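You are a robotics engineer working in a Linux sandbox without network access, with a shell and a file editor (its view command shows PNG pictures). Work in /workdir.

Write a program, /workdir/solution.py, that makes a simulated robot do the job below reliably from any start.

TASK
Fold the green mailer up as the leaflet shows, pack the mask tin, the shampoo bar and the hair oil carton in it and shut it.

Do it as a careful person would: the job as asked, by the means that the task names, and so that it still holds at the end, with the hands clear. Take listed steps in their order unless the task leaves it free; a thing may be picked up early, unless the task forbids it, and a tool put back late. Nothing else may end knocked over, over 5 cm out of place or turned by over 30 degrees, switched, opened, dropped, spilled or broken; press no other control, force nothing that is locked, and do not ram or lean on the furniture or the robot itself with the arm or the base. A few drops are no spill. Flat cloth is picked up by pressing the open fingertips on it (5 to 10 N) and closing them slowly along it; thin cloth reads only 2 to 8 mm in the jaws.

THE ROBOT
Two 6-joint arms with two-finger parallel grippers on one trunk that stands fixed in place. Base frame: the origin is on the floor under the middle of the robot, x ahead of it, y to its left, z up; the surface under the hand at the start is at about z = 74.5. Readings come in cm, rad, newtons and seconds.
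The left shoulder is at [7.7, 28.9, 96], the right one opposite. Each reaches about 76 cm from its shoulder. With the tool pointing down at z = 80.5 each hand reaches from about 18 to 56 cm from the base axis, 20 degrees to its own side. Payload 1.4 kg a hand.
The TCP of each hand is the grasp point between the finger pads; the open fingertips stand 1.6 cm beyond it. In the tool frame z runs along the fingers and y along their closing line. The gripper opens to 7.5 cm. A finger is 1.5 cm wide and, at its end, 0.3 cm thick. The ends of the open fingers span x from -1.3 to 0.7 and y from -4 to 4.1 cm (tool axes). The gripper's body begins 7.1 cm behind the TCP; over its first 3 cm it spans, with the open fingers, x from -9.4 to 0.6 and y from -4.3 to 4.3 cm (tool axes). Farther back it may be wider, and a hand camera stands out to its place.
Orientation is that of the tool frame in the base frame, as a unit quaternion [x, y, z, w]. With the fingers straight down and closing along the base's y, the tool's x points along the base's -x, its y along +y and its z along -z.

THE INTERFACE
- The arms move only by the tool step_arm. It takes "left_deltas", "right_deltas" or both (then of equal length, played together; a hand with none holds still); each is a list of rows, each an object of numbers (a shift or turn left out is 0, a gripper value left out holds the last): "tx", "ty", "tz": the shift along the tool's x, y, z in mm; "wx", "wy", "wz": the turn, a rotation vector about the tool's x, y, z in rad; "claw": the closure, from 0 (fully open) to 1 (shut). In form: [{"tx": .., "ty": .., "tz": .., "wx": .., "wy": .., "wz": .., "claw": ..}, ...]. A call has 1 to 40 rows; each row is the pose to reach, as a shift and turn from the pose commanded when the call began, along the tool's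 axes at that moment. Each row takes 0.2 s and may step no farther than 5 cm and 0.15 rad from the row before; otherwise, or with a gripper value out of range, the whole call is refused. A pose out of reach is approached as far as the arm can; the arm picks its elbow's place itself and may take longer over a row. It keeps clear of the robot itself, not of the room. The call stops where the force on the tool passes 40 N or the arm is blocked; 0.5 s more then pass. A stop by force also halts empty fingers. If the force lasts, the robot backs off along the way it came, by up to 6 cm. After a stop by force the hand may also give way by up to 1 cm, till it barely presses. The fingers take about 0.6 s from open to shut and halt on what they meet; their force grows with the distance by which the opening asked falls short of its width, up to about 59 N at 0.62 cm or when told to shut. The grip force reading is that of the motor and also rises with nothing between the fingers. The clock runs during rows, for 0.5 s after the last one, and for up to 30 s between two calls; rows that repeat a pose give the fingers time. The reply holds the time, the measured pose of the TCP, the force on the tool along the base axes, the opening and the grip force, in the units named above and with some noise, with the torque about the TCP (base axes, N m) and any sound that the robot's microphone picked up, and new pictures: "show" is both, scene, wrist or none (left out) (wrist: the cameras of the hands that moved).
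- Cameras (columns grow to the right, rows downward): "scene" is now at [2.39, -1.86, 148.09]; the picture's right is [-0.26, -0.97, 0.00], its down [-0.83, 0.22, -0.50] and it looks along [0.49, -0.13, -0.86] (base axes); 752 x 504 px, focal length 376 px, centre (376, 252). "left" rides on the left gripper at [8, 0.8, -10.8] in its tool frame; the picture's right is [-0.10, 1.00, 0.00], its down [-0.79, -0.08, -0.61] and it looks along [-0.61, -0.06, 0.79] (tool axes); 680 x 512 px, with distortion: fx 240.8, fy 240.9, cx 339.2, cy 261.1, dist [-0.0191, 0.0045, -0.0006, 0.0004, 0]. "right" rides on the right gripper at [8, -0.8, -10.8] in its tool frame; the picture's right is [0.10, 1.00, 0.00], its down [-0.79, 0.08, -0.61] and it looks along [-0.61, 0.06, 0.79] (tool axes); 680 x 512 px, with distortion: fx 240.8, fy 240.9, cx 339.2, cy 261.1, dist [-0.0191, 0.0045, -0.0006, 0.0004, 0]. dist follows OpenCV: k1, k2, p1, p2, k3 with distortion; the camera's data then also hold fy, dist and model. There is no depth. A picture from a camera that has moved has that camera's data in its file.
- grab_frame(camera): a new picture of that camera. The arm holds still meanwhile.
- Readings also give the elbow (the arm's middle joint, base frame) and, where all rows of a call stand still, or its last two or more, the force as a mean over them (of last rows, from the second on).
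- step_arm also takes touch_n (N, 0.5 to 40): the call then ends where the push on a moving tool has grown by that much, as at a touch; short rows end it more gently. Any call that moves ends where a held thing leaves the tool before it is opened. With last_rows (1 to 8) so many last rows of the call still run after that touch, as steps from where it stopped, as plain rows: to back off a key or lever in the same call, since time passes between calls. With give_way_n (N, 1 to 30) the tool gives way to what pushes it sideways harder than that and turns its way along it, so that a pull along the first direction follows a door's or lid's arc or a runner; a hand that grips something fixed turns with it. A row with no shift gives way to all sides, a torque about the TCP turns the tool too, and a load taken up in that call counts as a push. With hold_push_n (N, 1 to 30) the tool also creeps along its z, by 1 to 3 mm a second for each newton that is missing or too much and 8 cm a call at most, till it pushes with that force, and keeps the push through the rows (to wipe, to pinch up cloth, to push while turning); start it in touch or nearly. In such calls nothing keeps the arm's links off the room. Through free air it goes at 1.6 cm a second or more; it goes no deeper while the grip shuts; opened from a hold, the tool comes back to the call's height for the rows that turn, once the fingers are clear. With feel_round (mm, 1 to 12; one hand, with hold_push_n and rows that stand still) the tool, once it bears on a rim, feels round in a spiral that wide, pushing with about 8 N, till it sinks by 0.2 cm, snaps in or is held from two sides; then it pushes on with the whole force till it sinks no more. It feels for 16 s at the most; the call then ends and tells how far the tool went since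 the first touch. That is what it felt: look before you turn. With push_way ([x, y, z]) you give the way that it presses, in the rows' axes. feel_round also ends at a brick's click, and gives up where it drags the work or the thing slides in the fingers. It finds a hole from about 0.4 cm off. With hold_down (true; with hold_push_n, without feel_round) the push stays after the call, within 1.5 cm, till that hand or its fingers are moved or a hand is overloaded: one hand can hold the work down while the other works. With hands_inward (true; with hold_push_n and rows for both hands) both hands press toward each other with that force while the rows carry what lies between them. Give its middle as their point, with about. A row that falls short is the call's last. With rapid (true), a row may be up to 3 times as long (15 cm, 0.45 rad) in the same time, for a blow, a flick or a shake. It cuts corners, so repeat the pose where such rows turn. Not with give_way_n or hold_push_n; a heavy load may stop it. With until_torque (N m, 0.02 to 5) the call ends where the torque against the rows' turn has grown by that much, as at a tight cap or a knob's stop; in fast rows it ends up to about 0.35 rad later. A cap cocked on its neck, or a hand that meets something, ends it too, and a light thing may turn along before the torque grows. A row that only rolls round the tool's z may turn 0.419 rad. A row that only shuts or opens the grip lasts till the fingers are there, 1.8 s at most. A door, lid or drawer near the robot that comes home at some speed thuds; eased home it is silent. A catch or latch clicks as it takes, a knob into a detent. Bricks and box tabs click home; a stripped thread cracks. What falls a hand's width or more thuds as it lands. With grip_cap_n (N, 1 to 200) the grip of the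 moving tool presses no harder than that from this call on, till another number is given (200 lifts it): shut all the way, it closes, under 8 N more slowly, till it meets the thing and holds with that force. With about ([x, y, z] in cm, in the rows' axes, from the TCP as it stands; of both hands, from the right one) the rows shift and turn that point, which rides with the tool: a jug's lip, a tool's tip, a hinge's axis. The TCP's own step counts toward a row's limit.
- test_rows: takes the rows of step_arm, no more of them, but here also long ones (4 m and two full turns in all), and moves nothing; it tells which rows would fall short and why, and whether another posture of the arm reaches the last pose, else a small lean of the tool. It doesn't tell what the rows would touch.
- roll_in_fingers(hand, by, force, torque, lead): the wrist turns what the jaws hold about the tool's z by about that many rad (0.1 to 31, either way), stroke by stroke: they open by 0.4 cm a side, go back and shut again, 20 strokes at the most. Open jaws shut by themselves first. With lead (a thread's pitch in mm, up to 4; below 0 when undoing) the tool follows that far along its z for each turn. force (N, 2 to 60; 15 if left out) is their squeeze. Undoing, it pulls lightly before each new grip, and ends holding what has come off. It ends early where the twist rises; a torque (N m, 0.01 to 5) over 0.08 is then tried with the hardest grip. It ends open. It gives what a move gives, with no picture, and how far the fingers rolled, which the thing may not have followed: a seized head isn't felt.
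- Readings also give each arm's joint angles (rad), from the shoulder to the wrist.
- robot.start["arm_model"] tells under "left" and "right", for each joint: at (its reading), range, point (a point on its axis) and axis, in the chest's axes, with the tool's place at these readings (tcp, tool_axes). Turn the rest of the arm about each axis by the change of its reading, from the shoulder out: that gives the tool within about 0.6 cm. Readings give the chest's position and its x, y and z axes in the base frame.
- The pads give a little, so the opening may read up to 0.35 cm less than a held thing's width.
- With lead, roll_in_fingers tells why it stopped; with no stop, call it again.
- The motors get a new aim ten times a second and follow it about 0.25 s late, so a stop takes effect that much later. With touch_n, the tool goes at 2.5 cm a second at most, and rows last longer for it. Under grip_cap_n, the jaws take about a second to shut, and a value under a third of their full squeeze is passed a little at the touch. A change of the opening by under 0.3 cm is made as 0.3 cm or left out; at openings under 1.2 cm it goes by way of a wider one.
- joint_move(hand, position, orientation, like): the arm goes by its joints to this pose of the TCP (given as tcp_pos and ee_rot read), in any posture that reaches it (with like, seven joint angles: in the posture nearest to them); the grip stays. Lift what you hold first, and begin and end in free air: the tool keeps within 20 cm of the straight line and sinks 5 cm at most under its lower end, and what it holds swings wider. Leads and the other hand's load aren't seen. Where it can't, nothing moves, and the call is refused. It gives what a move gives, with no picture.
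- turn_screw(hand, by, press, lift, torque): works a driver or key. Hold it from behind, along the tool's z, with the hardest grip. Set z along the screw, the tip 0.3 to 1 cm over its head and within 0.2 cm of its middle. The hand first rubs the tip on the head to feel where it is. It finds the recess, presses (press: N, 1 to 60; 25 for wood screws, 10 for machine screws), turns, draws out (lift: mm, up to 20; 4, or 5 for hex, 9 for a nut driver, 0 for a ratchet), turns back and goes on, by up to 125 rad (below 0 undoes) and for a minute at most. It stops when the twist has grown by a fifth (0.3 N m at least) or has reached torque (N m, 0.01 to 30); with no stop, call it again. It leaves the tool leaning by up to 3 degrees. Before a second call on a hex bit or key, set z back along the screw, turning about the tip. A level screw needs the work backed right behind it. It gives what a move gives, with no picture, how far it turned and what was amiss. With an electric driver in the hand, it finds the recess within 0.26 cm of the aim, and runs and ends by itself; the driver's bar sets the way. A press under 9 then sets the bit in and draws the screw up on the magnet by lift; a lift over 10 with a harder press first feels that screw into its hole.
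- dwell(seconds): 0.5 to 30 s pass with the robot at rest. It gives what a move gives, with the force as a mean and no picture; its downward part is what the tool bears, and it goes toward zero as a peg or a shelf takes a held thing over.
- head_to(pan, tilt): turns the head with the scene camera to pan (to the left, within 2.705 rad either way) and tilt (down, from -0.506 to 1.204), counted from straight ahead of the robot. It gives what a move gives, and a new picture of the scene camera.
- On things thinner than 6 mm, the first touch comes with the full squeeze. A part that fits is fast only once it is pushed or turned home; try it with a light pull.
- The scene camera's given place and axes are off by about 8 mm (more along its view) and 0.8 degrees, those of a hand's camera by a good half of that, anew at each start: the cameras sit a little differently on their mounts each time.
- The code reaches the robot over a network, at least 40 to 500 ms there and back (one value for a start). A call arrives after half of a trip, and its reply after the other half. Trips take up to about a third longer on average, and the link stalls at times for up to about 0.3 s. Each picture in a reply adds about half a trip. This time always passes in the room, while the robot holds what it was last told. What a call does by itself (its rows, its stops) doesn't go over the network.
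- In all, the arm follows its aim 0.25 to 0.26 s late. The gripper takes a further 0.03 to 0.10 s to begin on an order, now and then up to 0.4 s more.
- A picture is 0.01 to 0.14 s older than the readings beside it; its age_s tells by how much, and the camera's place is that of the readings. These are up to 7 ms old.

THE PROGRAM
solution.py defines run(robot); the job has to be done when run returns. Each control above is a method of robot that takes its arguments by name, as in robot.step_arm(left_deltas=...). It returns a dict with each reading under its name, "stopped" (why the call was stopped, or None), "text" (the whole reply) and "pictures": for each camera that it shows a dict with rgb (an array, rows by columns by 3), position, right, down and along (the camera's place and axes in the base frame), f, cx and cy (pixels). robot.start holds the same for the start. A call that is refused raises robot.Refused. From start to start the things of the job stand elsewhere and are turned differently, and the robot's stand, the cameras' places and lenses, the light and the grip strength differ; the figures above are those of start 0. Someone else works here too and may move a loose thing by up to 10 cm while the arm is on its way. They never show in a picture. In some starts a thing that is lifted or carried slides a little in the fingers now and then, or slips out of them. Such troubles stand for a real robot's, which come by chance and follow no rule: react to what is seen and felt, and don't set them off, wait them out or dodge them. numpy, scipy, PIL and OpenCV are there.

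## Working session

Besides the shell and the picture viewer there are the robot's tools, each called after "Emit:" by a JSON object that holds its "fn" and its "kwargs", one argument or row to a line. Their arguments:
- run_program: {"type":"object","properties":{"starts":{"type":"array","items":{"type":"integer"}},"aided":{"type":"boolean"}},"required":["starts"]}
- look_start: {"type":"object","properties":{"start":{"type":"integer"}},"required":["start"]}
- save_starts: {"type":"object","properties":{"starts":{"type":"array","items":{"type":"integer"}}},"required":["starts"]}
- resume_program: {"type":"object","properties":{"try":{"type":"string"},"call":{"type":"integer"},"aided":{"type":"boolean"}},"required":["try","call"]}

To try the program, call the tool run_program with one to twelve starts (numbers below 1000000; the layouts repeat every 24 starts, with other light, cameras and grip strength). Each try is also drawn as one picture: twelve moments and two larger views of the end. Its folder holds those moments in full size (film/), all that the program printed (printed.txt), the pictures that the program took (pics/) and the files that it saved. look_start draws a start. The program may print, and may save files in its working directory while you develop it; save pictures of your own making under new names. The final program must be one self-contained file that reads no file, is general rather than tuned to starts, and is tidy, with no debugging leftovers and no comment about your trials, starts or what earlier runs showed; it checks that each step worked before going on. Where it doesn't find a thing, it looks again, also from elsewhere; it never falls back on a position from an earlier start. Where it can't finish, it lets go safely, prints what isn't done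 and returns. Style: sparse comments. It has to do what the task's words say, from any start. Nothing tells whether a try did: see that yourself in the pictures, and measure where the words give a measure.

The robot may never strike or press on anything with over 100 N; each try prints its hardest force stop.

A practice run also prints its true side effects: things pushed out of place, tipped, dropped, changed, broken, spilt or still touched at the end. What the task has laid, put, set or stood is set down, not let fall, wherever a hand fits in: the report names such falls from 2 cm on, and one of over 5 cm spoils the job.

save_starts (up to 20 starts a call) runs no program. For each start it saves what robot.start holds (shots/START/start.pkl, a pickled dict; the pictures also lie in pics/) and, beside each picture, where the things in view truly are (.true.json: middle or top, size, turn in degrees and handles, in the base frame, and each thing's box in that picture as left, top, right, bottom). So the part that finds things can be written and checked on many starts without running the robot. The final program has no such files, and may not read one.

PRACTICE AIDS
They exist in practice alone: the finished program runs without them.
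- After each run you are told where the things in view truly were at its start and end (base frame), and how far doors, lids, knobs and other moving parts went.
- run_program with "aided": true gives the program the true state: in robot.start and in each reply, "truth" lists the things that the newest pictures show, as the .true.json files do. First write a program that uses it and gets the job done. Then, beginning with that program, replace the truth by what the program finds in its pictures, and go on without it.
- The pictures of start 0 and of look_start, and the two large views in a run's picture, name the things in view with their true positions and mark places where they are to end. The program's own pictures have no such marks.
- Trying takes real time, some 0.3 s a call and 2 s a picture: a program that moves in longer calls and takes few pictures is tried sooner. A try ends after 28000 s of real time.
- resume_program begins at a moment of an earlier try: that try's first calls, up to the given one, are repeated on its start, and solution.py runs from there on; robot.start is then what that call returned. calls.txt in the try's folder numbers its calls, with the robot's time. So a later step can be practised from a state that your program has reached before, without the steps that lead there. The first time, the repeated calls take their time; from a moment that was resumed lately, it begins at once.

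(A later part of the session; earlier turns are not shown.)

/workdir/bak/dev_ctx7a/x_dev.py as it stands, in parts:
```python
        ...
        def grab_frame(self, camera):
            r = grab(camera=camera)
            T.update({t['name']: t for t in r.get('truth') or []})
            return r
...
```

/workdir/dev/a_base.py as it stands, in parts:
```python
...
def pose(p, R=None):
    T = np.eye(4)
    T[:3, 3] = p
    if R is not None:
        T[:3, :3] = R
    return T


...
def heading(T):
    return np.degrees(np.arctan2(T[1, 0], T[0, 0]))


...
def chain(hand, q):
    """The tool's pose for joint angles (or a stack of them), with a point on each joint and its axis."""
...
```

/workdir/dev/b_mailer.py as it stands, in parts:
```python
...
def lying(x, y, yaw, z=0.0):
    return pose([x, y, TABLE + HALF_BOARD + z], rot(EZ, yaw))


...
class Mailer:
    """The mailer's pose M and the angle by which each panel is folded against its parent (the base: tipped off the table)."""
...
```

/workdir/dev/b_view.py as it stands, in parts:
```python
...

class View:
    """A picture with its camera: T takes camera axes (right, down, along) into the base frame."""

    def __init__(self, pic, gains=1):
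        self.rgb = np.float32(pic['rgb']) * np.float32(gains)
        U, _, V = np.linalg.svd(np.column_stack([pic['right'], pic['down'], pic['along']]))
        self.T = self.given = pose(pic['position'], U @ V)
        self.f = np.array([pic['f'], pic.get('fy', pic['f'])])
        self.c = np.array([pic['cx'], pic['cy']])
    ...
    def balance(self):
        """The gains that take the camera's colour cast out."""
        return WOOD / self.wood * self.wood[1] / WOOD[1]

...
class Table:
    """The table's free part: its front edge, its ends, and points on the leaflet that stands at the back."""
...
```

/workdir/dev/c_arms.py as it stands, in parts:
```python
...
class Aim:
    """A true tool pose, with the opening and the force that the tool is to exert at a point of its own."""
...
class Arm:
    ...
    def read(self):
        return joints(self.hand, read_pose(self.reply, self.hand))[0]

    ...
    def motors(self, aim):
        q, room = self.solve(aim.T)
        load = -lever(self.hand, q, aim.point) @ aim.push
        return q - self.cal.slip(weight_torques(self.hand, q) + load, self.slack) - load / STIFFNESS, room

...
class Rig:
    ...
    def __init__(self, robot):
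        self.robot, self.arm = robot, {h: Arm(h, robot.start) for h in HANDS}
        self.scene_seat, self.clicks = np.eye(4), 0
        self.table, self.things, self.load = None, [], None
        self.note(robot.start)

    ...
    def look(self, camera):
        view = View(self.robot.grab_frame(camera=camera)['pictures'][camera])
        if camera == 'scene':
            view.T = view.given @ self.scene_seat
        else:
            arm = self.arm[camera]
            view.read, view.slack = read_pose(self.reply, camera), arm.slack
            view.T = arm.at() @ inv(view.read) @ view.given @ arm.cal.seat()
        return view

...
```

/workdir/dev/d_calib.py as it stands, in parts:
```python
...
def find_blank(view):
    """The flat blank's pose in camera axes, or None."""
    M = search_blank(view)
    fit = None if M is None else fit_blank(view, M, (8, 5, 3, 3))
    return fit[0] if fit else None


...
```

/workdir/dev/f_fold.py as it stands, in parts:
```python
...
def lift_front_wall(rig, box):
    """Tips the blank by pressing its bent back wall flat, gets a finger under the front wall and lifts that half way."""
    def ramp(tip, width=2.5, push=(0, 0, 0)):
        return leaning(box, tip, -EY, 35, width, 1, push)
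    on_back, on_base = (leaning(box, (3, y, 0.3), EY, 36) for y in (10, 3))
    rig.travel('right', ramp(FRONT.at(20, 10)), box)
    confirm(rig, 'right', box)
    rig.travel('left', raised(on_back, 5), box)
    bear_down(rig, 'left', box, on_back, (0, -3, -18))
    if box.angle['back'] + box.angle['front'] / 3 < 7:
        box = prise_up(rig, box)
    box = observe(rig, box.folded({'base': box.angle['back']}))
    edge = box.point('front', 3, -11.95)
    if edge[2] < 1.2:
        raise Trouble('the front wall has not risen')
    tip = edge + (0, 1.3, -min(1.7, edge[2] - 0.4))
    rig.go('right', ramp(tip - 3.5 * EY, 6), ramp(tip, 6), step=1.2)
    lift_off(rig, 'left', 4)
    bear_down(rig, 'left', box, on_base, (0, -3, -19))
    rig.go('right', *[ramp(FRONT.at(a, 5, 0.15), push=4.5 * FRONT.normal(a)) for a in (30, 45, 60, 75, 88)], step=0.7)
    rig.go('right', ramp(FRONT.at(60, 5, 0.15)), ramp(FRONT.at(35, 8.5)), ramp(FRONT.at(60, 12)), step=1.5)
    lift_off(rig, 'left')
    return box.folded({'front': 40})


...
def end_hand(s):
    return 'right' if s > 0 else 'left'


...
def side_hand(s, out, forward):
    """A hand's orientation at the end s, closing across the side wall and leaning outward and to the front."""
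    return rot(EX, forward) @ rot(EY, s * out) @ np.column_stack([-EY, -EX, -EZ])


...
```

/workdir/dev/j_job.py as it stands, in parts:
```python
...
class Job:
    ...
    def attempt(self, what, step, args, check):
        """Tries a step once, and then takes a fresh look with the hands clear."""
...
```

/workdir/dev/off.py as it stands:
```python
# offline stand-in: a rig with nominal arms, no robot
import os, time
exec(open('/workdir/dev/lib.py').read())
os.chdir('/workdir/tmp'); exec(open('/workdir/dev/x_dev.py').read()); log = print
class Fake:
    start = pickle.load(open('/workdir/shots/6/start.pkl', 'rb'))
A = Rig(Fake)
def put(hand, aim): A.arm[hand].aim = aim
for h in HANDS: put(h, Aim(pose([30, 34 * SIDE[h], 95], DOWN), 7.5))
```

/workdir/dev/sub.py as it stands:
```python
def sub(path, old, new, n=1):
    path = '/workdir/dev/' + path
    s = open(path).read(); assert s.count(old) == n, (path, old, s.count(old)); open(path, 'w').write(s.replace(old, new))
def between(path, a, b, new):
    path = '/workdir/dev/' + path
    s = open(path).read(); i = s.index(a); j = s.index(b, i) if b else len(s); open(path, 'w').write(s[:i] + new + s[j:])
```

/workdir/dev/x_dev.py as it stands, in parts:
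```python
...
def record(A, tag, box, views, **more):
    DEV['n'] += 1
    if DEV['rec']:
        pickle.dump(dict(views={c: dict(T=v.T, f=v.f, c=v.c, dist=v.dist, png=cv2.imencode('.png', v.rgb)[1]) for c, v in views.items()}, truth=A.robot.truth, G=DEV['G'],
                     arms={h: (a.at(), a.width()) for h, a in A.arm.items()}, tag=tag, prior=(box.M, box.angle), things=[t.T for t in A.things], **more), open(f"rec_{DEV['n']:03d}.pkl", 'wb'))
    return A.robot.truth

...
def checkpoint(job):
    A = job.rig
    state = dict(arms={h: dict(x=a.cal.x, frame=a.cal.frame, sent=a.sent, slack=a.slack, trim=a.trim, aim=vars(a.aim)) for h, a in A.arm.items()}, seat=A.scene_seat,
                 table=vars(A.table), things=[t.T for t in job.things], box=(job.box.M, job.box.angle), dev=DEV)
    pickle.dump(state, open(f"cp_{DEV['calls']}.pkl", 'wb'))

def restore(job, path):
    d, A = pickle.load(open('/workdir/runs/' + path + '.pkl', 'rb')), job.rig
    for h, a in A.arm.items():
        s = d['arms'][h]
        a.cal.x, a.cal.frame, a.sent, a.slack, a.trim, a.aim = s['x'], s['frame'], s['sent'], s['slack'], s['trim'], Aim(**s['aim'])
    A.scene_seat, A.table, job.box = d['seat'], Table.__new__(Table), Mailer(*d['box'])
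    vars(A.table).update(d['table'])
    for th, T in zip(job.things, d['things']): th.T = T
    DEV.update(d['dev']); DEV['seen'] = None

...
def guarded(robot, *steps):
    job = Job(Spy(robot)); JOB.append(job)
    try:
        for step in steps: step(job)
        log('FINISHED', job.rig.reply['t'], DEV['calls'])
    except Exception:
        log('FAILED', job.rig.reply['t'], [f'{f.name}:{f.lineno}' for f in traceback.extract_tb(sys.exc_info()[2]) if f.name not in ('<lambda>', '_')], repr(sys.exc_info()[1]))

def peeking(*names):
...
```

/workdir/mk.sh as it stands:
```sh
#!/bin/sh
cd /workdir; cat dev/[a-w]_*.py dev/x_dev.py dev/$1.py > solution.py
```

```bash
cd /workdir && for r in runs/074_start* runs/071_start*; do echo -n "$(basename $r): "; grep "lock_side\|heard" $r/moves.txt | awk '/heard/{printf "[%s] ", $4 $5; next} /STOP/{printf "STOP "; next} /TROUBLE/{next} {n=split($0,a,"read"); if ($0 ~ /w 0\.[0-9]/) {gsub(/[][]/,"",a[2]); split(a[2],b," "); printf "%s(%s,%s,%s w%s) ", $4, b[1],b[2],b[3],b[5]}}' | cut -c1-250; echo; done
```

```text
074_start48: 
074_start50: l(-1.,1.,13. w0.86) [click,click] r(-1.,-1.,15. w0.85) [click,click] 

074_start52: l(-3.,4.,14. w0.9) [click,click] r(1.,1.,13. w0.86) [click,click] 

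074_start53: l(-0.,-2.,15. w0.85) l(-4.,1.,19. w0.88) [click,click] r(2.,2.,13. w0.85) [click,click] 

074_start54: l(-2.,1.,13. w0.86) [click,click] r(0.,0.,14. w0.86) [click,click] 

074_start55: l(-1.,1.,25. w0.87) [click,click] r(-1.,0.,14. w0.86) [click,click] 

074_start58: l(-2.,0.,15. w0.87) [click,click] r(1.,2.,13. w0.87) [click,click] 

074_start61: l(-2.,0.,11. w0.9) [click,click] r(1.,2.,12. w0.86) [click,click] 

074_start63: l(-2.,2.,15. w0.86) l(-3.,1.,18. w0.87) [click,click] r(-1.,-1.,10. w0.86) [click,click] 

074_start66: l(-3.,5.,16. w0.86) [click,click] r(2.,3.,-2. w0.86) STOP r(2.,2.,11. w0.2) r(-1.,-2.,14. w0.23) r(-2.,0.,19. w0.2) r(-0.,-0.,19. w0.2) r(2.,0.,19. w0.2) r(1.,-0.,18. w0.2) r(0.,3.,10. w0.27) r(-0.,-2.,14. w0.23) r(3.,1.,19. w0.31) r(-0.,-2.,19. w0.2

074_start69: l(0.,-1.,13. w0.86) [click,click] r(0.,-0.,15. w0.86) [click,click] 

074_start70: l(-1.,0.,14. w0.86) [click,click] r(-1.,-0.,13. w0.88) [click,click] 

071_start23: [click,click] r(-0.,0.,13. w0.86) [click,click] 

071_start25: l(-1.,1.,14. w0.86) [click,click] r(-1.,-1.,14. w0.86) [click,click] 

071_start27: l(-1.,1.,15. w0.86) [click,click] r(0.,1.,14. w0.86) [click,click] 

071_start32: l(-2.,2.,13. w0.89) [click,click] STOP r(-2.,0.,16. w0.85) r(-2.,-1.,20. w0.89) [click,click] 

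071_start33: l(0.,0.,15. w0.89) [click,click] r(-1.,-0.,13. w0.86) [click,click] 

071_start35: l(-0.,-0.,12. w0.85) [click,click] r(1.,2.,10. w0.85) [click,click] 

071_start36: l(0.,2.,9. w0.89) [click,click] r(-3.,-1.,16. w0.85) [click,click] 

071_start38: l(-2.,2.,16. w0.86) [click,click] r(-0.,-1.,14. w0.84) [click,click] 

071_start40: l(-9.,3.,18. w0.86) [click,click] r(-0.,-0.,12. w0.84) [click,click] 

071_start41: l(-0.,-0.,13. w0.86) [click,click] r(-3.,1.,13. w0.86) [click,click] 

071_start43: l(-1.,1.,14. w0.87) [click,click] r(-1.,1.,13. w0.84) [click,click] 

071_start44: 
```

```bash
cd /workdir && for s in 50 52 53 54 55 58 61 63 66 69 70; do echo "-- $s"; sed -n '/== lift the front/,/== fold the front wall/p' runs/074_start$s/log.txt | tr '\n' ' ' | sed 's/  */ /g; s/\[[^]]*\]//g; s/the front wall has not risen//g; s/== lift the front wall/LIFT/g; s/== fold the back wall up/BACK/; s/== fold the front.*//' | cut -c1-330; echo; done; grep "prise_up" runs/074_start53/moves.txt runs/074_start55/moves.txt runs/074_start69/moves.txt runs/074_start50/moves.txt | cut -d: -f2- | cut -c1-150
```

```text
-- 50
LIFT 290.5 cp 160 obs12 q0.97  1 tip=6 BW=5 obs13 q0.97  1 FW=39 BACK 346.9 cp 184 obs14 q0.87  0 tip=-0 FW=31 BW=77 

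-- 52
LIFT 361.2 cp 191 obs16 q0.96  -3 tip=6 BW=5 obs17 q0.89  -2 FW=38 BACK 425.5 cp 215 obs18 q0.84  -3 tip=-0 FW=29 BW=77 

-- 53
LIFT 418.6 cp 205 obs18 q0.97  1 tip=4 BW=4 TROUBLE   obs19 q0.99  1 obs20 q0.99  1 LIFT 470.6 cp 229 obs21 q0.96  1 tip=11 BW=11 obs22 q0.79  1 FW=41 BACK 535.8 cp 255 obs23 q0.89  1 tip=-0 FW=31 BW=77 

-- 54
LIFT 272.9 cp 143 obs11 q0.96  0 tip=7 BW=7 obs12 q0.96  0 FW=40 BACK 338.6 cp 167 obs13 q0.88  0 tip=-0 FW=31 BW=77 

-- 55
LIFT 328.8 cp 168 obs13 q0.97  2 tip=4 BW=4 TROUBLE   obs14 q0.99  2 obs15 q0.99  2 LIFT 379.5 cp 192 obs16 q0.98  2 tip=7 BW=7 obs17 q0.96  2 FW=40 BACK 444.5 cp 218 obs18 q0.87  2 tip=-0 FW=30 BW=77 

-- 58
LIFT 343.1 cp 178 obs15 q0.97  -2 tip=6 BW=6 obs16 q0.95  -2 FW=38 BACK 408.0 cp 202 obs17 q0.86  -2 tip=-0 FW=29 BW=77 

-- 61
LIFT 287.1 cp 162 obs12 q0.98  -3 tip=6 BW=6 obs13 q0.92  -3 FW=36 BACK 348.4 cp 186 obs14 q0.83  -3 tip=-0 FW=26 BW=77 

-- 63
LIFT 324.0 cp 179 obs18 q0.97  -2 tip=7 BW=7 obs19 q0.93  -2 tip=10 FW=36/40 BW=10 BACK 385.7 cp 203 obs20 q0.86  -3 tip=0 FW=30 BW=77 

-- 66
LIFT 340.7 cp 165 obs13 q0.97  -1 tip=4 BW=3 TROUBLE   obs14 q0.99  -1 obs15 q0.99  -1 LIFT 391.1 cp 189 obs16 q0.96  -1 tip=6 BW=6 obs17 q0.92  -1 FW=38 BACK 454.4 cp 215 obs18 q0.83  -1 tip=-0 FW=29 BW=77 

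-- 69
LIFT 336.4 cp 195 obs17 q0.96  -3 tip=4 BW=3 TROUBLE   obs18 q0.99  -2 obs19 q0.99  -2 LIFT 383.7 cp 219 obs20 q0.97  -3 tip=10 BW=10 obs21 q0.96  -2 FW=37 BACK 444.1 cp 245 obs22 q0.85  -3 tip=-0 FW=29 BW=77 

-- 70
LIFT 344.9 cp 170 obs14 q0.97  -4 tip=4 BW=4 TROUBLE   obs15 q0.99  -3 obs16 q0.99  -3 LIFT 399.8 cp 194 obs17 q0.97  -3 tip=11 BW=11 obs18 q0.83  -3 FW=44 BACK 469.9 cp 220 obs19 q0.88  -4 tip=-0 FW=32 BW=77 

  211 436.0 lift_front_wall:1270>prise_up:1253 r 5 [ 45.5 -14.8  75.5] err [-0.1 -0.  -0.1] F [0. 0. 0.] read [-5. -1.  1.] w 1.5
  212 440.1 lift_front_wall:1270>prise_up:1254 r 16 [ 45.7 -14.5  74.6] err [-0.2 -0.1 -0.1] F [-0. 10. -5.] read [  1. -11.   6.] w 1.58
  213 444.7 lift_front_wall:1270>prise_up:1255 r 18 [ 45.7 -11.   85.1] err [-0.3  4.8 -1.2] F [1. 1. 1.] read [-4. -0. -0.] w 1.5
  214 449.6 lift_front_wall:1270>prise_up:1256 r 19 [ 45.8 -16.2  80.5] err [-0.1 -0.2 -0.1] F [ 0. -0.  1.] read [ 7.  2. -1.] w 1.5
  237 491.2 lift_front_wall:1270>prise_up:1253 r 5 [ 45.8 -15.6  75.4] err [-0.1 -0.1 -0.1] F [0. 0. 0.] read [-1. -1.  0.] w 1.5
  238 495.4 lift_front_wall:1270>prise_up:1254 r 16 [ 45.8 -14.6  74.6] err [-0.2 -0.  -0.1] F [-0. 10. -5.] read [ -3. -10.   5.] w 1.58
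  239 500.0 lift_front_wall:1270>prise_up:1255 r 18 [ 45.7 -11.1  85.1] err [-0.1 -0.4 -0.4] F [-0.  9. -4.] read [ 2. -8.  4.] w 1.57
  240 504.8 lift_front_wall:1270>prise_up:1256 r 19 [ 45.8 -16.4  80.5] err [-0.1 -0.1 -0.1] F [0. 0. 1.] read [ 5.  2. -1.] w 1.5
  174 346.6 lift_front_wall:1270>prise_up:1253 r 5 [ 45.7 -19.   75.5] err [-0.1  0.2  0. ] F [ 0.  0. -1.] read [-1.  0.  0.] w 1.5
  175 350.0 lift_front_wall:1270>prise_up:1254 r 13 [ 46.  -18.7  74.6] err [-0.1  0.  -0.2] F [-0. 10. -5.] read [ -6. -11.   5.] w 1.58
  176 354.6 lift_front_wall:1270>prise_up:1255 r 19 [ 45.8 -15.2  85.1] err [-0.5  4.5 -0.4] F [ 1.  1. -0.] read [-8. -3. -0.] w 1.5
  177 359.2 lift_front_wall:1270>prise_up:1256 r 19 [ 46.  -20.5  80.5] err [-0.3 -0.1 -0. ] F [0. 0. 0.] read [ 1.  1. -1.] w 1.5
  200 400.4 lift_front_wall:1270>prise_up:1253 r 5 [ 46.1 -19.7  75.4] err [-0.1  0.1  0. ] F [ 0.  0. -0.] read [0. 1. 1.] w 1.65
  201 404.1 lift_front_wall:1270>prise_up:1254 r 13 [ 46.  -18.7  74.6] err [-0.1 -0.  -0.2] F [-0. 10. -5.] read [ -6. -12.   5.] w 1.46
  202 408.7 lift_front_wall:1270>prise_up:1255 r 19 [ 45.9 -15.3  85.1] err [-0.  -0.4 -0.4] F [-0.  9. -4.] read [ 2. -7.  2.] w 1.44
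  203 413.3 lift_front_wall:1270>prise_up:1256 r 19 [ 46.1 -20.5  80.5] err [-0.3 -0.3 -0. ] F [0. 0. 0.] read [-3. -1. -1.] w 1.39
  201 353.1 lift_front_wall:1270>prise_up:1253 r 5 [ 43.9 -19.4  75.5] err [-0.1  0.1  0.1] F [ 0. -0.  0.] read [-3. -1.  1.] w 1.49
  202 356.7 lift_front_wall:1270>prise_up:1254 r 14 [ 44.1 -19.1  74.6] err [-0.1 -0.3 -0.2] F [ 1. 10. -5.] read [ -7. -10.   7.] w 1.57
  203 361.2 lift_front_wall:1270>prise_up:1255 r 19 [ 44.3 -15.6  85.1] err [-0.   4.7 -0.5] F [1. 1. 1.] read [-2.  0.  0.] w 1.49
  204 365.8 lift_front_wall:1270>prise_up:1256 r 19 [ 44.1 -20.9  80.5] err [-0.  -0.1 -0. ] F [ 0.  0. -0.] read [2. 1. 0.] w 1.49
  227 401.7 lift_front_wall:1270>prise_up:1253 r 5 [ 44.1 -20.2  75.4] err [-0.1 -0.1 -0. ] F [ 0. -0.  2.] read [-1.  0.  2.] w 1.49
  228 405.3 lift_front_wall:1270>prise_up:1254 r 14 [ 44.2 -19.2  74.6] err [-0.2 -0.2 -0.1] F [ 1. 10. -4.] read [  1. -10.   4.] w 1.57
  229 409.8 lift_front_wall:1270>prise_up:1255 r 19 [ 44.3 -15.7  85.1] err [-0.1 -0.4 -0.3] F [ 1.  9. -3.] read [-2. -8.  4.] w 1.57
  230 414.4 lift_front_wall:1270>prise_up:1256 r 19 [ 44.1 -20.9  80.5] err [ 0.1 -0.4 -0.2] F [-0.  0.  1.] read [ 2.  0. -0.] w 1.49
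  166 306.3 lift_front_wall:1270>prise_up:1253 r 5 [ 44.3 -18.3  75.5] err [-0.1  0.5 -0.2] F [ 0. -1.  2.] read [-6. -0.  1.] w 1.5
  167 309.7 lift_front_wall:1270>prise_up:1254 r 13 [ 44.6 -17.9  74.6] err [-0.3 -0.  -0.1] F [ 0. 10. -4.] read [ -1. -11.   6.] w 1.58
  168 314.3 lift_front_wall:1270>prise_up:1255 r 19 [ 44.5 -14.5  85.1] err [-0.3 -0.5 -0.7] F [ 0.  9. -2.] read [ -2. -10.   4.] w 1.57
  169 318.9 lift_front_wall:1270>prise_up:1256 r 19 [ 44.6 -19.7  80.5] err [-0.3 -0.1 -0.2] F [ 0. -0.  2.] read [ 2. -0. -2.] w 1.5
```

```bash
cd /workdir && python - <<'E'
exec(open('dev/sub.py').read())
sub('b_view.py', '''class View:''', '''WOOD = np.float32([193, 163, 126])


class View:''')
sub('c_arms.py', '''        self.scene_seat, self.clicks = np.eye(4), 0
''', '''        self.scene_seat, self.gains, self.clicks = np.eye(4), {}, 0
''')
sub('c_arms.py', '''        view = View(self.robot.grab_frame(camera=camera)['pictures'][camera])
''', '''        picture = self.robot.grab_frame(camera=camera)['pictures'][camera]
        if camera not in self.gains:
            self.gains[camera] = View(picture).balance()
        view = View(picture, self.gains[camera])
''')
sub('x_dev.py', "cv2.imencode('.png', v.rgb)[1]", "cv2.imencode('.png', np.uint8(v.rgb.round().clip(0, 255)))[1]")
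sub('x_dev.py', "seat=A.scene_seat,", "seat=A.scene_seat, gains=A.gains,")
sub('x_dev.py', "    vars(A.table).update(d['table'])\n", "    vars(A.table).update(d['table'])\n    A.gains = d.get('gains', dict(scene=1, left=1, right=1))\n")
E
cat dev/e2.py; sed -n 260,300p dev/c_arms.py
cat > dev/e2.py <<'E'

def run(robot):
    def go(job):
        restore(job, '074_start66/cp_365')
        job.attempt('roll', fold_side, (1,), None)
    guarded(robot, go)
E
./mk.sh e2
cat > tmp/t48.py <<'E'
exec(open('/workdir/dev/off.py').read())
import json, glob
from PIL import Image
def load(p):
    d = json.load(open(p+'.json')); d['rgb'] = np.array(Image.open(p+'.png').convert('RGB')); return View(d, View(d).balance())
for n in (3,7):
    v = load(f'/workdir/runs/074_start48/pics/{n:03d}_scene')
    C = find_blank(v); print(n, v.wood, (v.T @ C)[:3, 3], heading(v.T @ C))
    t = Table(v, lying(*(v.T @ C)[:2, 3], heading(v.T @ C))); print(t.front, t.back, t.left, t.right)
E
python tmp/t48.py
```

```text
def exp(job):
    restore(job, '071_start44/cp_208')
    peeking('FW', 'BW', 'lid')
    job.attempt('lift', lift_front_wall, (), None)
    DEV['peek'] = False
    job.attempt('back', fold_back_wall, (), None)
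    job.attempt('front', stand_front_wall, (), None)

def run(robot):
    guarded(robot, exp)
        ways = {h: self.arm[h].way(way, 4) for h, way in ways.items()}
        while ways:
            count, start = min(40, max(map(len, ways.values()))), {h: self.arm[h].aim for h in HANDS}
            self.send({h: (way + way[-1:] * count)[:count] for h, way in ways.items()}, grip)
            why = self.reply['stopped'] or 'out of reach' * ('out of reach' in self.reply['text'])
            if not why:
                ways = {h: way[count:] for h, way in ways.items() if way[count:]}
                continue
            for arm in self.arm.values():
                arm.sent = read_pose(self.reply, arm.hand)
                arm.aim = Aim(arm.at(), arm.aim.width)
            if 'left the tool' not in why or self.load is not None:
                raise Trouble(why)
            done = int(re.search(r'row (\d+)', why)[1]) - 1
            left = {h: ways[h][min(done, len(ways[h]) - 1):] if h in ways else [start[h]] for h in HANDS}
            ways = {h: self.arm[h].way(way[:1], step) + way[1:] for h, way in left.items()}

    def go(self, hand, *aims, step=2.5, grip=None):
        self.move(step, grip, **{hand: list(aims)})

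    def follow(self, hand, *aims, step=0.7, limit=5):
        """Goes through the aims in short calls, each of which pushes harder by what the last one fell short."""
        arm, extra = self.arm[hand], np.zeros(3)
        for aim in arm.way(aims, step):
            self.go(hand, aim.but(push=aim.push + extra))
            J = lever(hand, arm.read(), aim.point)
            short = (apply(aim.T, aim.point) - apply(arm.at(), aim.point)) / 100
            extra = np.clip(extra + 0.5 * np.linalg.solve(J.T @ (J / STIFFNESS[:, None]), short), -limit, limit)

    def set_load_down(self):
        """Lowers a thing that is still in the fingers until it bears on something."""
        load, self.load = self.load, None
        for arm in self.arm.values():
            for _ in range(0 if load is None or arm.aim.width > 0 else 40):
                if arm.width() < 1 or apply(arm.at(), load)[:, 2].min() < TABLE + 0.2 or arm.exerts()[2] < -4:
                    break
                self.go(arm.hand, Aim(shifted(arm.aim.T, -0.7 * EZ)))

    def wait(self, seconds):
        self.note(self.robot.dwell(seconds=seconds))

3 [210.48 177.81 137.63] [46.5  -8.01 72.87] -39.987377168924965
23.0 74.0 69.5 -57.5
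7 [210.61 178.09 137.81] [46.52 -8.09 72.85] -40.02239634770207
23.0 74.0 69.5 -57.5
```

Emit:
{"fn": "resume_program", "kwargs": {
  "try": "074_start66",
  "call": 365,
  "aided": true
}}

```text
start 66: the program ran to its end; ended at 975 s after 29 calls; force stops 0; side effects: none; picture: runs/078_start66/film.png
truly, at the start (base frame, cm): green mailer middle [36.6, 0.9, 74.6], turned -93.0 degrees; mask tin middle [44.4, -32.9, 75.7], turned -174.0 degrees; green mailer inside top [37.0, 0.9, 74.8], turned -93.0 degrees; shampoo bar middle [26.8, 30.7, 75.5], turned -121.0 degrees; hair oil carton middle [56.6, 23.7, 75.6], turned 123.0 degrees; green mailer left front ear middle [28.5, 13.3, 74.6], turned to -0.0 degrees (shut 90.0, open 0.0); green mailer left outer wall middle [37.2, 13.9, 74.6], turned to -0.0 degrees (shut 90.0, open 0.0); green mailer left wall top middle [37.4, 17.4, 74.6], turned to 0.0 degrees (shut 90.0, open 0.0); green mailer left inner wall middle [37.6, 20.8, 74.6], turned to 0.0 degrees (shut 90.0, open 0.0); green mailer front wall middle [27.8, 1.4, 74.6], turned to 0.0 degrees (shut 90.0, open 0.0); green mailer right front ear middle [27.3, -10.6, 74.6], turned to -0.0 degrees (shut 90.0, open 0.0); green mailer left back ear middle [45.9, 12.4, 74.6], turned to 0.0 degrees (shut 90.0, open 0.0); green mailer right outer wall middle [35.9, -12.1, 74.6], turned to -0.0 degrees (shut 90.0, open 0.0); green mailer right wall top middle [35.7, -15.6, 74.6], turned to 0.0 degrees (shut 90.0, open 0.0); green mailer right inner wall middle [35.6, -19.0, 74.6], turned to 0.0 degrees (shut 90.0, open 0.0); green mailer back wall middle [45.4, 0.5, 74.6], turned to -0.0 degrees (shut 90.0, open 0.0)
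truly, at the end (base frame, cm): green mailer middle [41.6, 0.1, 74.6], turned -92.0 degrees; mask tin middle [46.9, -43.9, 75.7], turned -11.0 degrees; green mailer inside top [42.0, 0.1, 74.8], turned -92.0 degrees; shampoo bar middle [26.8, 30.7, 75.5], turned -121.0 degrees; hair oil carton middle [61.1, 23.2, 75.6], turned 83.0 degrees; green mailer right lid wing middle [47.0, -11.2, 86.5], turned to 0.2 degrees (shut 90.0, open 0.0); green mailer left lid wing middle [47.9, 10.9, 86.5], turned to 0.1 degrees (shut 90.0, open 0.0); green mailer right wall top middle [41.2, -9.4, 80.9], turned to 90.5 degrees (shut 90.0, open 0.0); green mailer left wall top middle [42.0, 9.6, 80.9], turned to 91.5 degrees (shut 90.0, open 0.0); green mailer right outer wall middle [41.2, -9.7, 77.8], turned to 89.6 degrees (shut 90.0, open 0.0); green mailer left outer wall middle [42.0, 10.0, 77.8], turned to 89.6 degrees (shut 90.0, open 0.0); green mailer right inner wall middle [41.2, -9.0, 77.8], turned to 88.9 degrees (shut 90.0, open 0.0); green mailer left inner wall middle [42.0, 9.2, 77.8], turned to 87.8 degrees (shut 90.0, open 0.0); green mailer tuck flap middle [47.6, -0.2, 94.7], turned to -0.8 degrees (shut 90.0, open 0.0); green mailer lid middle [47.5, -0.1, 86.4], turned to 0.1 degrees (shut 90.0, open 0.0); green mailer front wall middle [35.9, 0.4, 77.8], turned to 89.0 degrees (shut 90.0, open 0.0)
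truly, parts that move: green mailer left front ear turns from 90 (shut) to 0 (open) degrees: -0 at the start, -0 to 160.6 on the way, 89.5 at the end; green mailer left outer wall turns from 90 (shut) to 0 (open) degrees: -0 at the start, -0 to 90.4 on the way, 89.6 at the end; green mailer left wall top turns from 90 (shut) to 0 (open) degrees: 0 at the start, 0 to 98 on the way, 91.5 at the end; green mailer left inner wall turns from 90 (shut) to 0 (open) degrees: 0 at the start, 0 to 105.9 on the way, 87.8 at the end; green mailer front wall turns from 90 (shut) to 0 (open) degrees: 0 at the start, -0.8 to 103.1 on the way, 89 at the end; green mailer right front ear turns from 90 (shut) to 0 (open) degrees: -0 at the start, -0 to 156.5 on the way, 89.5 at the end; green mailer left back ear turns from 90 (shut) to 0 (open) degrees: 0 at the start, -1.7 to 145.1 on the way, 89.5 at the end; green mailer right outer wall turns from 90 (shut) to 0 (open) degrees: -0 at the start, -0 to 90.4 on the way, 89.6 at the end
```

```bash
cd /workdir && ls runs | tail -5 && cat runs/078_start66/log.txt | cut -c1-150 && grep lock_side runs/078_start66/moves.txt | cut -c1-150; grep -n "lock_side" runs/071_start32/moves.txt | cut -c1-160 | sed -n 6,9p; grep "== roll" runs/071_start32/log.txt; sed -n 48,92p dev/c_arms.py
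```

```text
074_start63
074_start66
074_start69
074_start70
078_start66
== roll 904.1 cp 365
      obs30 q0.92 [42.  -0.1] -93 FW=87 BW=87 RFE=86 RBE=87 LFE=90 LBE=90 LOW=90 LWT=90 LIW=90
      obs31 q0.89 [42.1  0.2] -93 ROW=91 RWT=11 RIW=9 RLW=5/0
EXTRA 955.0 heard click, click
      obs32 q0.92 [42.3 -0. ] -92 RFE=90 RBE=90 RWT=90 RIW=90 RLW=0
FINISHED 974.1 394
  384 951.6 fold_side:1556>lock_side:1531 r 14 [37.9 -8.6 81.6] err [ 0.   0.3 -0.1] F [-0. -1. -8.] read [-2. -0. 10.] w 3.12
  385 953.6 fold_side:1556>lock_side:1533 r 6 [37.9 -9.2 81.6] err [ 0.1 -0.   0.3] F [  0.  -0. -12.] read [ 1.  2. 11.] w 0.86
  386 955.0 fold_side:1556>lock_side:1534 r 2 [37.9 -9.2 81.6] err [ 0.1 -0.1  0.1] F [ -1.  -1. -11.] read [ 0.  0. 11.] w 1.29
  387 958.2 fold_side:1556>lock_side:1537 r 12 [37.9 -9.1 81.6] err [-0.1  0.2  0.1] F [  0.  -1. -21.] read [-0. -0. 22.] w 1.6
  388 962.4 fold_side:1556>lock_side:1538 r 16 [37.9 -8.9 82.3] err [ 0.1 -0.1 -0. ] F [-0.  0.  1.] read [ 3.  3. -3.] w 2.18
285:  352 814.0 fold_side:1520>lock_side:1495 r 15 [38.9 -8.5 81.6] err [-0.3  0.2  0.1] F [  2.  -0. -10.] read [-1. -0. 11.] w 3.18
286:  353 815.6 fold_side:1520>lock_side:1497 r 7 [38.9 -9.1 81.6] err [0.2 0.5 0.7] F [  2.  -0. -15.] read [ 1.  0. -1.] w 1.04
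287:STOP 815.6 call 353 fold_side:1520>lock_side:1497 stopped in row 5 (right hand): the force on the tool passed its limit at 40 N (the reading
288:TROUBLE stopped in row 5 (right hand): the force on the tool passed its limit at 40 N (the readings are from ['fold_side:1520', 'lock_side:1497', 'go:940']
== roll a side wall in 654.4 cp 286
== roll a side wall in 769.1 cp 333
== roll a side wall in 843.8 cp 365
class Arm:
    """One arm: what was asked of it, and the soft joints between an order and the true pose."""

    def __init__(self, hand, reply):
        self.hand, self.cal, self.reply = hand, Calibration(hand), reply
        self.sent = read_pose(reply, hand)
        self.slack, self.trim = np.zeros(6), np.zeros(6)
        self.aim = Aim(self.at(), 7.5)

    def read(self):
        return joints(self.hand, read_pose(self.reply, self.hand))[0]

    def strain(self):
        return STIFFNESS * (self.read() - joints(self.hand, self.sent)[0] + self.slack + self.trim)

    def true_joints(self):
        q = self.read()
        return q + self.cal.slip(weight_torques(self.hand, q) + self.strain(), self.slack)

    def at(self):
        return self.cal.stand() @ chain(self.hand, self.true_joints())[0]

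    def solve(self, T):
        return joints(self.hand, inv(self.cal.stand()) @ T)

    def width(self):
        return self.reply[self.hand + '_width']

    def parts(self):
        return capsules(self.hand, self.aim.T, self.aim.width)

    def exerts(self):
        weigh = 1 / (STIFFNESS * FRICTION)
        return np.linalg.lstsq(lever(self.hand, self.read(), self.aim.point) * weigh[:, None], -self.strain() * weigh, rcond=None)[0]

    def motors(self, aim):
        q, room = self.solve(aim.T)
        load = -lever(self.hand, q, aim.point) @ aim.push
        return q - self.cal.slip(weight_torques(self.hand, q) + load, self.slack) - load / STIFFNESS, room

    def room(self, aim):
        q, room = self.motors(aim)
        return min(room, joints(self.hand, chain(self.hand, q)[0])[1])

    def within_reach(self, aim):
```

```bash
cd /workdir && cat > dev/e2.py <<'E'

def run(robot):
    def go(job):
        restore(job, '074_start66/cp_365')
        rig, s, box = job.rig, 1, job.box
        box = Mailer(lying(42.0, -0.1, -93), box.angle)
        hand, R, heel = end_hand(s), side_hand(s, 0, 46), np.array([0.6, 0, -7.1])
        def pressing(z, width, force=0, y=-3.6):
            x = 9.3 - 0.3 * max(0, width - 1.3)
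            return Aim(box.M @ pose(np.array([x * s, y, z]) - R @ heel, R), width, (0, 0, -force), heel)
        arm = rig.arm[hand]
        arm.aim = pressing(7, 3.2, 8); arm.slack = np.zeros(6); arm.trim = np.zeros(6); arm.sent = chain(hand, arm.motors(arm.aim)[0])[0]
        peeking('ROW', 'RWT', 'RIW', 'FW', 'BW')
        VARIANT
    guarded(robot, go)
E
cp dev/e2.py tmp/e2_lock.py
sed 's/VARIANT/rig.go(hand, pressing(6.9, 0, 12), step=0.4); rig.go(hand, pressing(6.9, 1.3, 12), step=0.4)/' tmp/e2_lock.py > dev/e2.py; ./mk.sh e2
```

```text
(no output)
```

Emit:
{"fn": "resume_program", "kwargs": {
  "try": "074_start66",
  "call": 384,
  "aided": true
}}

```text
start 66: the program ran to its end; ended at 960 s after 4 calls; force stops 0; side effects: mailer left side is still touched; mailer left inner is still touched; mailer right roll is still touched; picture: runs/079_start66/film.png
truly, at the start (base frame, cm): green mailer middle [36.6, 0.9, 74.6], turned -93.0 degrees; mask tin middle [44.4, -32.9, 75.7], turned -174.0 degrees; green mailer inside top [37.0, 0.9, 74.8], turned -93.0 degrees; shampoo bar middle [26.8, 30.7, 75.5], turned -121.0 degrees; hair oil carton middle [56.6, 23.7, 75.6], turned 123.0 degrees; green mailer left front ear middle [28.5, 13.3, 74.6], turned to -0.0 degrees (shut 90.0, open 0.0); green mailer left outer wall middle [37.2, 13.9, 74.6], turned to -0.0 degrees (shut 90.0, open 0.0); green mailer left wall top middle [37.4, 17.4, 74.6], turned to 0.0 degrees (shut 90.0, open 0.0); green mailer left inner wall middle [37.6, 20.8, 74.6], turned to 0.0 degrees (shut 90.0, open 0.0); green mailer front wall middle [27.8, 1.4, 74.6], turned to 0.0 degrees (shut 90.0, open 0.0); green mailer right front ear middle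 [27.3, -10.6, 74.6], turned to -0.0 degrees (shut 90.0, open 0.0); green mailer left back ear middle [45.9, 12.4, 74.6], turned to 0.0 degrees (shut 90.0, open 0.0); green mailer right outer wall middle [35.9, -12.1, 74.6], turned to -0.0 degrees (shut 90.0, open 0.0); green mailer right wall top middle [35.7, -15.6, 74.6], turned to 0.0 degrees (shut 90.0, open 0.0); green mailer right inner wall middle [35.6, -19.0, 74.6], turned to 0.0 degrees (shut 90.0, open 0.0); green mailer back wall middle [45.4, 0.5, 74.6], turned to -0.0 degrees (shut 90.0, open 0.0)
truly, at the end (base frame, cm): green mailer middle [41.6, 0.1, 74.6], turned -92.0 degrees; mask tin middle [46.9, -43.9, 75.7], turned -11.0 degrees; green mailer inside top [42.0, 0.1, 74.8], turned -92.0 degrees; shampoo bar middle [26.8, 30.7, 75.5], turned -121.0 degrees; hair oil carton middle [61.1, 23.2, 75.6], turned 83.0 degrees; green mailer left outer wall middle [42.0, 10.0, 77.8], turned to 90.0 degrees (shut 90.0, open 0.0); green mailer right outer wall middle [41.2, -9.7, 77.8], turned to 90.2 degrees (shut 90.0, open 0.0); green mailer right inner wall middle [41.3, -9.0, 77.9], turned to 90.7 degrees (shut 90.0, open 0.0); green mailer right back ear middle [44.5, -9.5, 77.7], turned to 89.8 degrees (shut 90.0, open 0.0); green mailer left wall top middle [42.0, 9.6, 80.9], turned to 93.1 degrees (shut 90.0, open 0.0); green mailer right wall top middle [41.2, -9.3, 81.0], turned to 89.1 degrees (shut 90.0, open 0.0); green mailer right front ear middle [38.0, -9.2, 77.7], turned to 90.0 degrees (shut 90.0, open 0.0); green mailer back wall middle [47.4, -0.1, 77.8], turned to 88.4 degrees (shut 90.0, open 0.0); green mailer right lid wing middle [47.1, -11.1, 86.5], turned to 0.2 degrees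 (shut 90.0, open 0.0); green mailer front wall middle [35.9, 0.4, 77.8], turned to 88.5 degrees (shut 90.0, open 0.0); green mailer left lid wing middle [48.0, 10.9, 86.5], turned to 0.1 degrees (shut 90.0, open 0.0)
truly, parts that move: green mailer left front ear turns from 90 (shut) to 0 (open) degrees: -0 at the start, -0 to -0 on the way, -0 at the end; green mailer left outer wall turns from 90 (shut) to 0 (open) degrees: -0 at the start, -0 to 90.4 on the way, 90 at the end; green mailer left wall top turns from 90 (shut) to 0 (open) degrees: 0 at the start, 0 to 94 on the way, 93.1 at the end; green mailer left inner wall turns from 90 (shut) to 0 (open) degrees: 0 at the start, 0 to 88.1 on the way, 87.4 at the end; green mailer front wall turns from 90 (shut) to 0 (open) degrees: 0 at the start, 0 to 88.5 on the way, 88.5 at the end; green mailer right front ear turns from 90 (shut) to 0 (open) degrees: -0 at the start, -0 to 90.1 on the way, 90 at the end; green mailer left back ear turns from 90 (shut) to 0 (open) degrees: 0 at the start, 0 to 89.9 on the way, 89.6 at the end; green mailer right outer wall turns from 90 (shut) to 0 (open) degrees: -0 at the start, -0 to 90.4 on the way, 90.2 at the end
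```

```bash
cd /workdir && cat runs/079_start66/moves.txt | cut -c1-170; sed 's/VARIANT/rig.go(hand, pressing(6.9, 0, 12), step=0.4, grip=20); rig.go(hand, pressing(6.9, 1.3, 12), step=0.4)/' tmp/e2_lock.py > dev/e2.py; ./mk.sh e2
```

```text
  366 957.3 run:2235>guarded:2207 r 6 [37.9 -9.2 81.6] err [ 0.1 -0.2  0.3] F [ -0.  -0. -11.] read [ 1.  0. 14.] w 0.86
      peek {'ROW': 89.9, 'RIW': 107.2, 'RWT': 73.0, 'BW': 87.5}
EXTRA 959.5 heard click, click
  368 959.5 run:2235>guarded:2207 r 2 [37.9 -9.2 81.6] err [ 0.  -0.2  0.1] F [ -1.  -0. -11.] read [-2. -1. 14.] w 1.29
      peek {'ROW': 90.2, 'RIW': 90.7, 'RWT': 89.1, 'BW': 88.4}
FINISHED 959.5 369
```

Emit:
{"fn": "resume_program", "kwargs": {
  "try": "074_start66",
  "call": 384,
  "aided": true
}}

```text
start 66: the program ran to its end; ended at 960 s after 4 calls; force stops 0; side effects: mailer right side is still touched; mailer right inner is still touched; mailer left side is still touched; mailer left inner is still touched; mailer right roll is still touched; picture: runs/080_start66/film.png
truly, at the start (base frame, cm): green mailer middle [36.6, 0.9, 74.6], turned -93.0 degrees; mask tin middle [44.4, -32.9, 75.7], turned -174.0 degrees; green mailer inside top [37.0, 0.9, 74.8], turned -93.0 degrees; shampoo bar middle [26.8, 30.7, 75.5], turned -121.0 degrees; hair oil carton middle [56.6, 23.7, 75.6], turned 123.0 degrees; green mailer left front ear middle [28.5, 13.3, 74.6], turned to -0.0 degrees (shut 90.0, open 0.0); green mailer left outer wall middle [37.2, 13.9, 74.6], turned to -0.0 degrees (shut 90.0, open 0.0); green mailer left wall top middle [37.4, 17.4, 74.6], turned to 0.0 degrees (shut 90.0, open 0.0); green mailer left inner wall middle [37.6, 20.8, 74.6], turned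 to 0.0 degrees (shut 90.0, open 0.0); green mailer front wall middle [27.8, 1.4, 74.6], turned to 0.0 degrees (shut 90.0, open 0.0); green mailer right front ear middle [27.3, -10.6, 74.6], turned to -0.0 degrees (shut 90.0, open 0.0); green mailer left back ear middle [45.9, 12.4, 74.6], turned to 0.0 degrees (shut 90.0, open 0.0); green mailer right outer wall middle [35.9, -12.1, 74.6], turned to -0.0 degrees (shut 90.0, open 0.0); green mailer right wall top middle [35.7, -15.6, 74.6], turned to 0.0 degrees (shut 90.0, open 0.0); green mailer right inner wall middle [35.6, -19.0, 74.6], turned to 0.0 degrees (shut 90.0, open 0.0); green mailer back wall middle [45.4, 0.5, 74.6], turned to -0.0 degrees (shut 90.0, open 0.0)
truly, at the end (base frame, cm): green mailer middle [41.6, 0.1, 74.6], turned -92.0 degrees; green mailer inside top [42.0, 0.1, 74.8], turned -92.0 degrees; shampoo bar middle [26.8, 30.7, 75.5], turned -121.0 degrees; hair oil carton middle [61.1, 23.2, 75.6], turned 83.0 degrees; green mailer left outer wall middle [42.0, 9.9, 77.8], turned to 90.0 degrees (shut 90.0, open 0.0); green mailer right inner wall middle [41.3, -8.3, 78.0], turned to 75.4 degrees (shut 90.0, open 0.0); green mailer right outer wall middle [41.2, -9.8, 77.8], turned to 89.0 degrees (shut 90.0, open 0.0); green mailer left front ear middle [38.7, 9.7, 77.7], turned to 89.5 degrees (shut 90.0, open 0.0); green mailer left wall top middle [42.0, 9.5, 80.9], turned to 93.1 degrees (shut 90.0, open 0.0); green mailer right wall top middle [41.2, -9.5, 81.0], turned to 89.1 degrees (shut 90.0, open 0.0); green mailer right front ear middle [38.0, -9.3, 77.7], turned to 89.4 degrees (shut 90.0, open 0.0); green mailer back wall middle [47.3, -0.2, 77.8], turned to 88.0 degrees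 (shut 90.0, open 0.0); green mailer right lid wing middle [47.2, -11.2, 86.5], turned to 0.2 degrees (shut 90.0, open 0.0); green mailer front wall middle [35.8, 0.3, 77.8], turned to 88.1 degrees (shut 90.0, open 0.0); green mailer left lid wing middle [48.1, 10.8, 86.5], turned to 0.1 degrees (shut 90.0, open 0.0); green mailer lid middle [47.7, -0.2, 86.4], turned to -0.0 degrees (shut 90.0, open 0.0)
truly, parts that move: green mailer left front ear turns from 90 (shut) to 0 (open) degrees: -0 at the start, -0 to 89.6 on the way, 89.5 at the end; green mailer left outer wall turns from 90 (shut) to 0 (open) degrees: -0 at the start, -0 to 90 on the way, 90 at the end; green mailer left wall top turns from 90 (shut) to 0 (open) degrees: 0 at the start, 0 to 93.1 on the way, 93.1 at the end; green mailer left inner wall turns from 90 (shut) to 0 (open) degrees: 0 at the start, 0 to 87.4 on the way, 87.4 at the end; green mailer front wall turns from 90 (shut) to 0 (open) degrees: 0 at the start, 0 to 88.1 on the way, 88.1 at the end; green mailer right front ear turns from 90 (shut) to 0 (open) degrees: -0 at the start, -0 to 89.4 on the way, 89.4 at the end; green mailer left back ear turns from 90 (shut) to 0 (open) degrees: 0 at the start, 0 to 0 on the way, 0 at the end; green mailer right outer wall turns from 90 (shut) to 0 (open) degrees: -0 at the start, -0 to 89.1 on the way, 89 at the end
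```

```bash
cd /workdir && cat $(ls -d runs/08*_start66 | tail -1)/moves.txt | cut -c1-170
```

```text
  366 957.5 run:2235>guarded:2207 r 6 [37.9 -9.2 81.6] err [0.  0.5 0.1] F [ -0.  -2. -11.] read [-1.  2. 10.] w 2.42
      peek {'RIW': 74.9, 'ROW': 89.0, 'RWT': 89.5, 'BW': 87.9, 'FW': 88.1}
  368 959.2 run:2235>guarded:2207 r 2 [37.9 -9.2 81.6] err [0.  0.5 0.1] F [ -0.  -2. -11.] read [ 0.  3. 12.] w 2.38
      peek {'RIW': 75.3, 'ROW': 89.0, 'RWT': 89.2, 'BW': 87.9, 'FW': 88.1}
FINISHED 959.2 369
```

```bash
cd /workdir && sed 's/VARIANT/rig.go(hand, pressing(7.4, 3.2, 0), step=0.7); rig.go(hand, pressing(7.4, 0, 0), step=0.4); rig.go(hand, pressing(6.9, 0, 12), step=0.7); rig.go(hand, pressing(6.9, 1.3, 12), step=0.4)/' tmp/e2_lock.py > dev/e2.py; ./mk.sh e2
```

```text
(no output)
```

Emit:
{"fn": "resume_program", "kwargs": {
  "try": "074_start66",
  "call": 384,
  "aided": true
}}

```text
start 66: the program ran to its end; ended at 965 s after 8 calls; force stops 0; side effects: mailer left side is still touched; mailer left inner is still touched; mailer right roll is still touched; picture: runs/081_start66/film.png
truly, at the start (base frame, cm): green mailer middle [36.6, 0.9, 74.6], turned -93.0 degrees; mask tin middle [44.4, -32.9, 75.7], turned -174.0 degrees; green mailer inside top [37.0, 0.9, 74.8], turned -93.0 degrees; shampoo bar middle [26.8, 30.7, 75.5], turned -121.0 degrees; hair oil carton middle [56.6, 23.7, 75.6], turned 123.0 degrees; green mailer left front ear middle [28.5, 13.3, 74.6], turned to -0.0 degrees (shut 90.0, open 0.0); green mailer left outer wall middle [37.2, 13.9, 74.6], turned to -0.0 degrees (shut 90.0, open 0.0); green mailer left wall top middle [37.4, 17.4, 74.6], turned to 0.0 degrees (shut 90.0, open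 0.0); green mailer left inner wall middle [37.6, 20.8, 74.6], turned to 0.0 degrees (shut 90.0, open 0.0); green mailer front wall middle [27.8, 1.4, 74.6], turned to 0.0 degrees (shut 90.0, open 0.0); green mailer right front ear middle [27.3, -10.6, 74.6], turned to -0.0 degrees (shut 90.0, open 0.0); green mailer left back ear middle [45.9, 12.4, 74.6], turned to 0.0 degrees (shut 90.0, open 0.0); green mailer right outer wall middle [35.9, -12.1, 74.6], turned to -0.0 degrees (shut 90.0, open 0.0); green mailer right wall top middle [35.7, -15.6, 74.6], turned to 0.0 degrees (shut 90.0, open 0.0); green mailer right inner wall middle [35.6, -19.0, 74.6], turned to 0.0 degrees (shut 90.0, open 0.0); green mailer back wall middle [45.4, 0.5, 74.6], turned to -0.0 degrees (shut 90.0, open 0.0)
truly, at the end (base frame, cm): green mailer middle [41.6, 0.2, 74.6], turned -92.0 degrees; green mailer inside top [42.0, 0.1, 74.8], turned -92.0 degrees; shampoo bar middle [26.8, 30.7, 75.5], turned -121.0 degrees; hair oil carton middle [61.1, 23.2, 75.6], turned 83.0 degrees; green mailer left outer wall middle [42.0, 10.0, 77.8], turned to 90.0 degrees (shut 90.0, open 0.0); green mailer right outer wall middle [41.3, -9.7, 77.8], turned to 90.3 degrees (shut 90.0, open 0.0); green mailer left front ear middle [38.8, 9.8, 77.7], turned to 89.6 degrees (shut 90.0, open 0.0); green mailer left wall top middle [42.0, 9.6, 80.9], turned to 93.2 degrees (shut 90.0, open 0.0); green mailer right wall top middle [41.3, -9.3, 81.0], turned to 89.3 degrees (shut 90.0, open 0.0); green mailer right front ear middle [38.1, -9.2, 77.7], turned to 90.0 degrees (shut 90.0, open 0.0); green mailer back wall middle [47.4, -0.1, 77.8], turned to 88.4 degrees (shut 90.0, open 0.0); green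 mailer right lid wing middle [47.2, -11.1, 86.5], turned to 0.2 degrees (shut 90.0, open 0.0); green mailer front wall middle [35.9, 0.4, 77.8], turned to 88.5 degrees (shut 90.0, open 0.0); green mailer left lid wing middle [48.0, 10.9, 86.5], turned to 0.1 degrees (shut 90.0, open 0.0); green mailer lid middle [47.6, -0.1, 86.4], turned to 0.1 degrees (shut 90.0, open 0.0); green mailer tuck flap middle [47.9, -0.1, 94.7], turned to -0.7 degrees (shut 90.0, open 0.0)
truly, parts that move: green mailer left front ear turns from 90 (shut) to 0 (open) degrees: -0 at the start, -0 to 89.6 on the way, 89.6 at the end; green mailer left outer wall turns from 90 (shut) to 0 (open) degrees: -0 at the start, -0 to 90 on the way, 90 at the end; green mailer left wall top turns from 90 (shut) to 0 (open) degrees: 0 at the start, 0 to 93.2 on the way, 93.2 at the end; green mailer left inner wall turns from 90 (shut) to 0 (open) degrees: 0 at the start, 0 to 87.4 on the way, 87.3 at the end; green mailer front wall turns from 90 (shut) to 0 (open) degrees: 0 at the start, 0 to 88.5 on the way, 88.5 at the end; green mailer right front ear turns from 90 (shut) to 0 (open) degrees: -0 at the start, -0 to 90 on the way, 90 at the end; green mailer left back ear turns from 90 (shut) to 0 (open) degrees: 0 at the start, 0 to 0 on the way, 0 at the end; green mailer right outer wall turns from 90 (shut) to 0 (open) degrees: -0 at the start, -0 to 90.3 on the way, 90.3 at the end
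```

```bash
cd /workdir && cat $(ls -d runs/08*_start66 | tail -1)/moves.txt | cut -c1-170
```

```text
  366 957.3 run:2235>guarded:2207 r 6 [37.9 -8.6 82.1] err [ 0.1  0.1 -0.3] F [-2. -1.  4.] read [ 0.  2. -3.] w 3.04
      peek {'RIW': 60.8, 'ROW': 89.0, 'RWT': 98.0, 'BW': 87.9, 'FW': 88.1}
  368 959.3 run:2235>guarded:2207 r 4 [37.9 -9.2 82.1] err [ 0.2 -0.2 -0.2] F [-2. -0.  2.] read [ 2.  3. -0.] w 0.86
      peek {'ROW': 89.8, 'RWT': 73.6, 'BW': 87.6, 'FW': 87.9}
  370 962.4 run:2235>guarded:2207 r 9 [37.9 -9.2 81.6] err [ 0.1 -0.1  0.2] F [  0.  -0. -13.] read [-2. -1. 15.] w 0.86
      peek {'ROW': 89.9, 'RWT': 73.8, 'BW': 87.6, 'FW': 87.9}
EXTRA 964.5 heard click, click
  372 964.5 run:2235>guarded:2207 r 2 [37.9 -9.2 81.6] err [ 0.1 -0.   0.1] F [ -0.  -0. -12.] read [-1. -0. 15.] w 1.29
      peek {'ROW': 90.3, 'RWT': 89.3, 'BW': 88.4, 'FW': 88.5}
FINISHED 964.5 373
```

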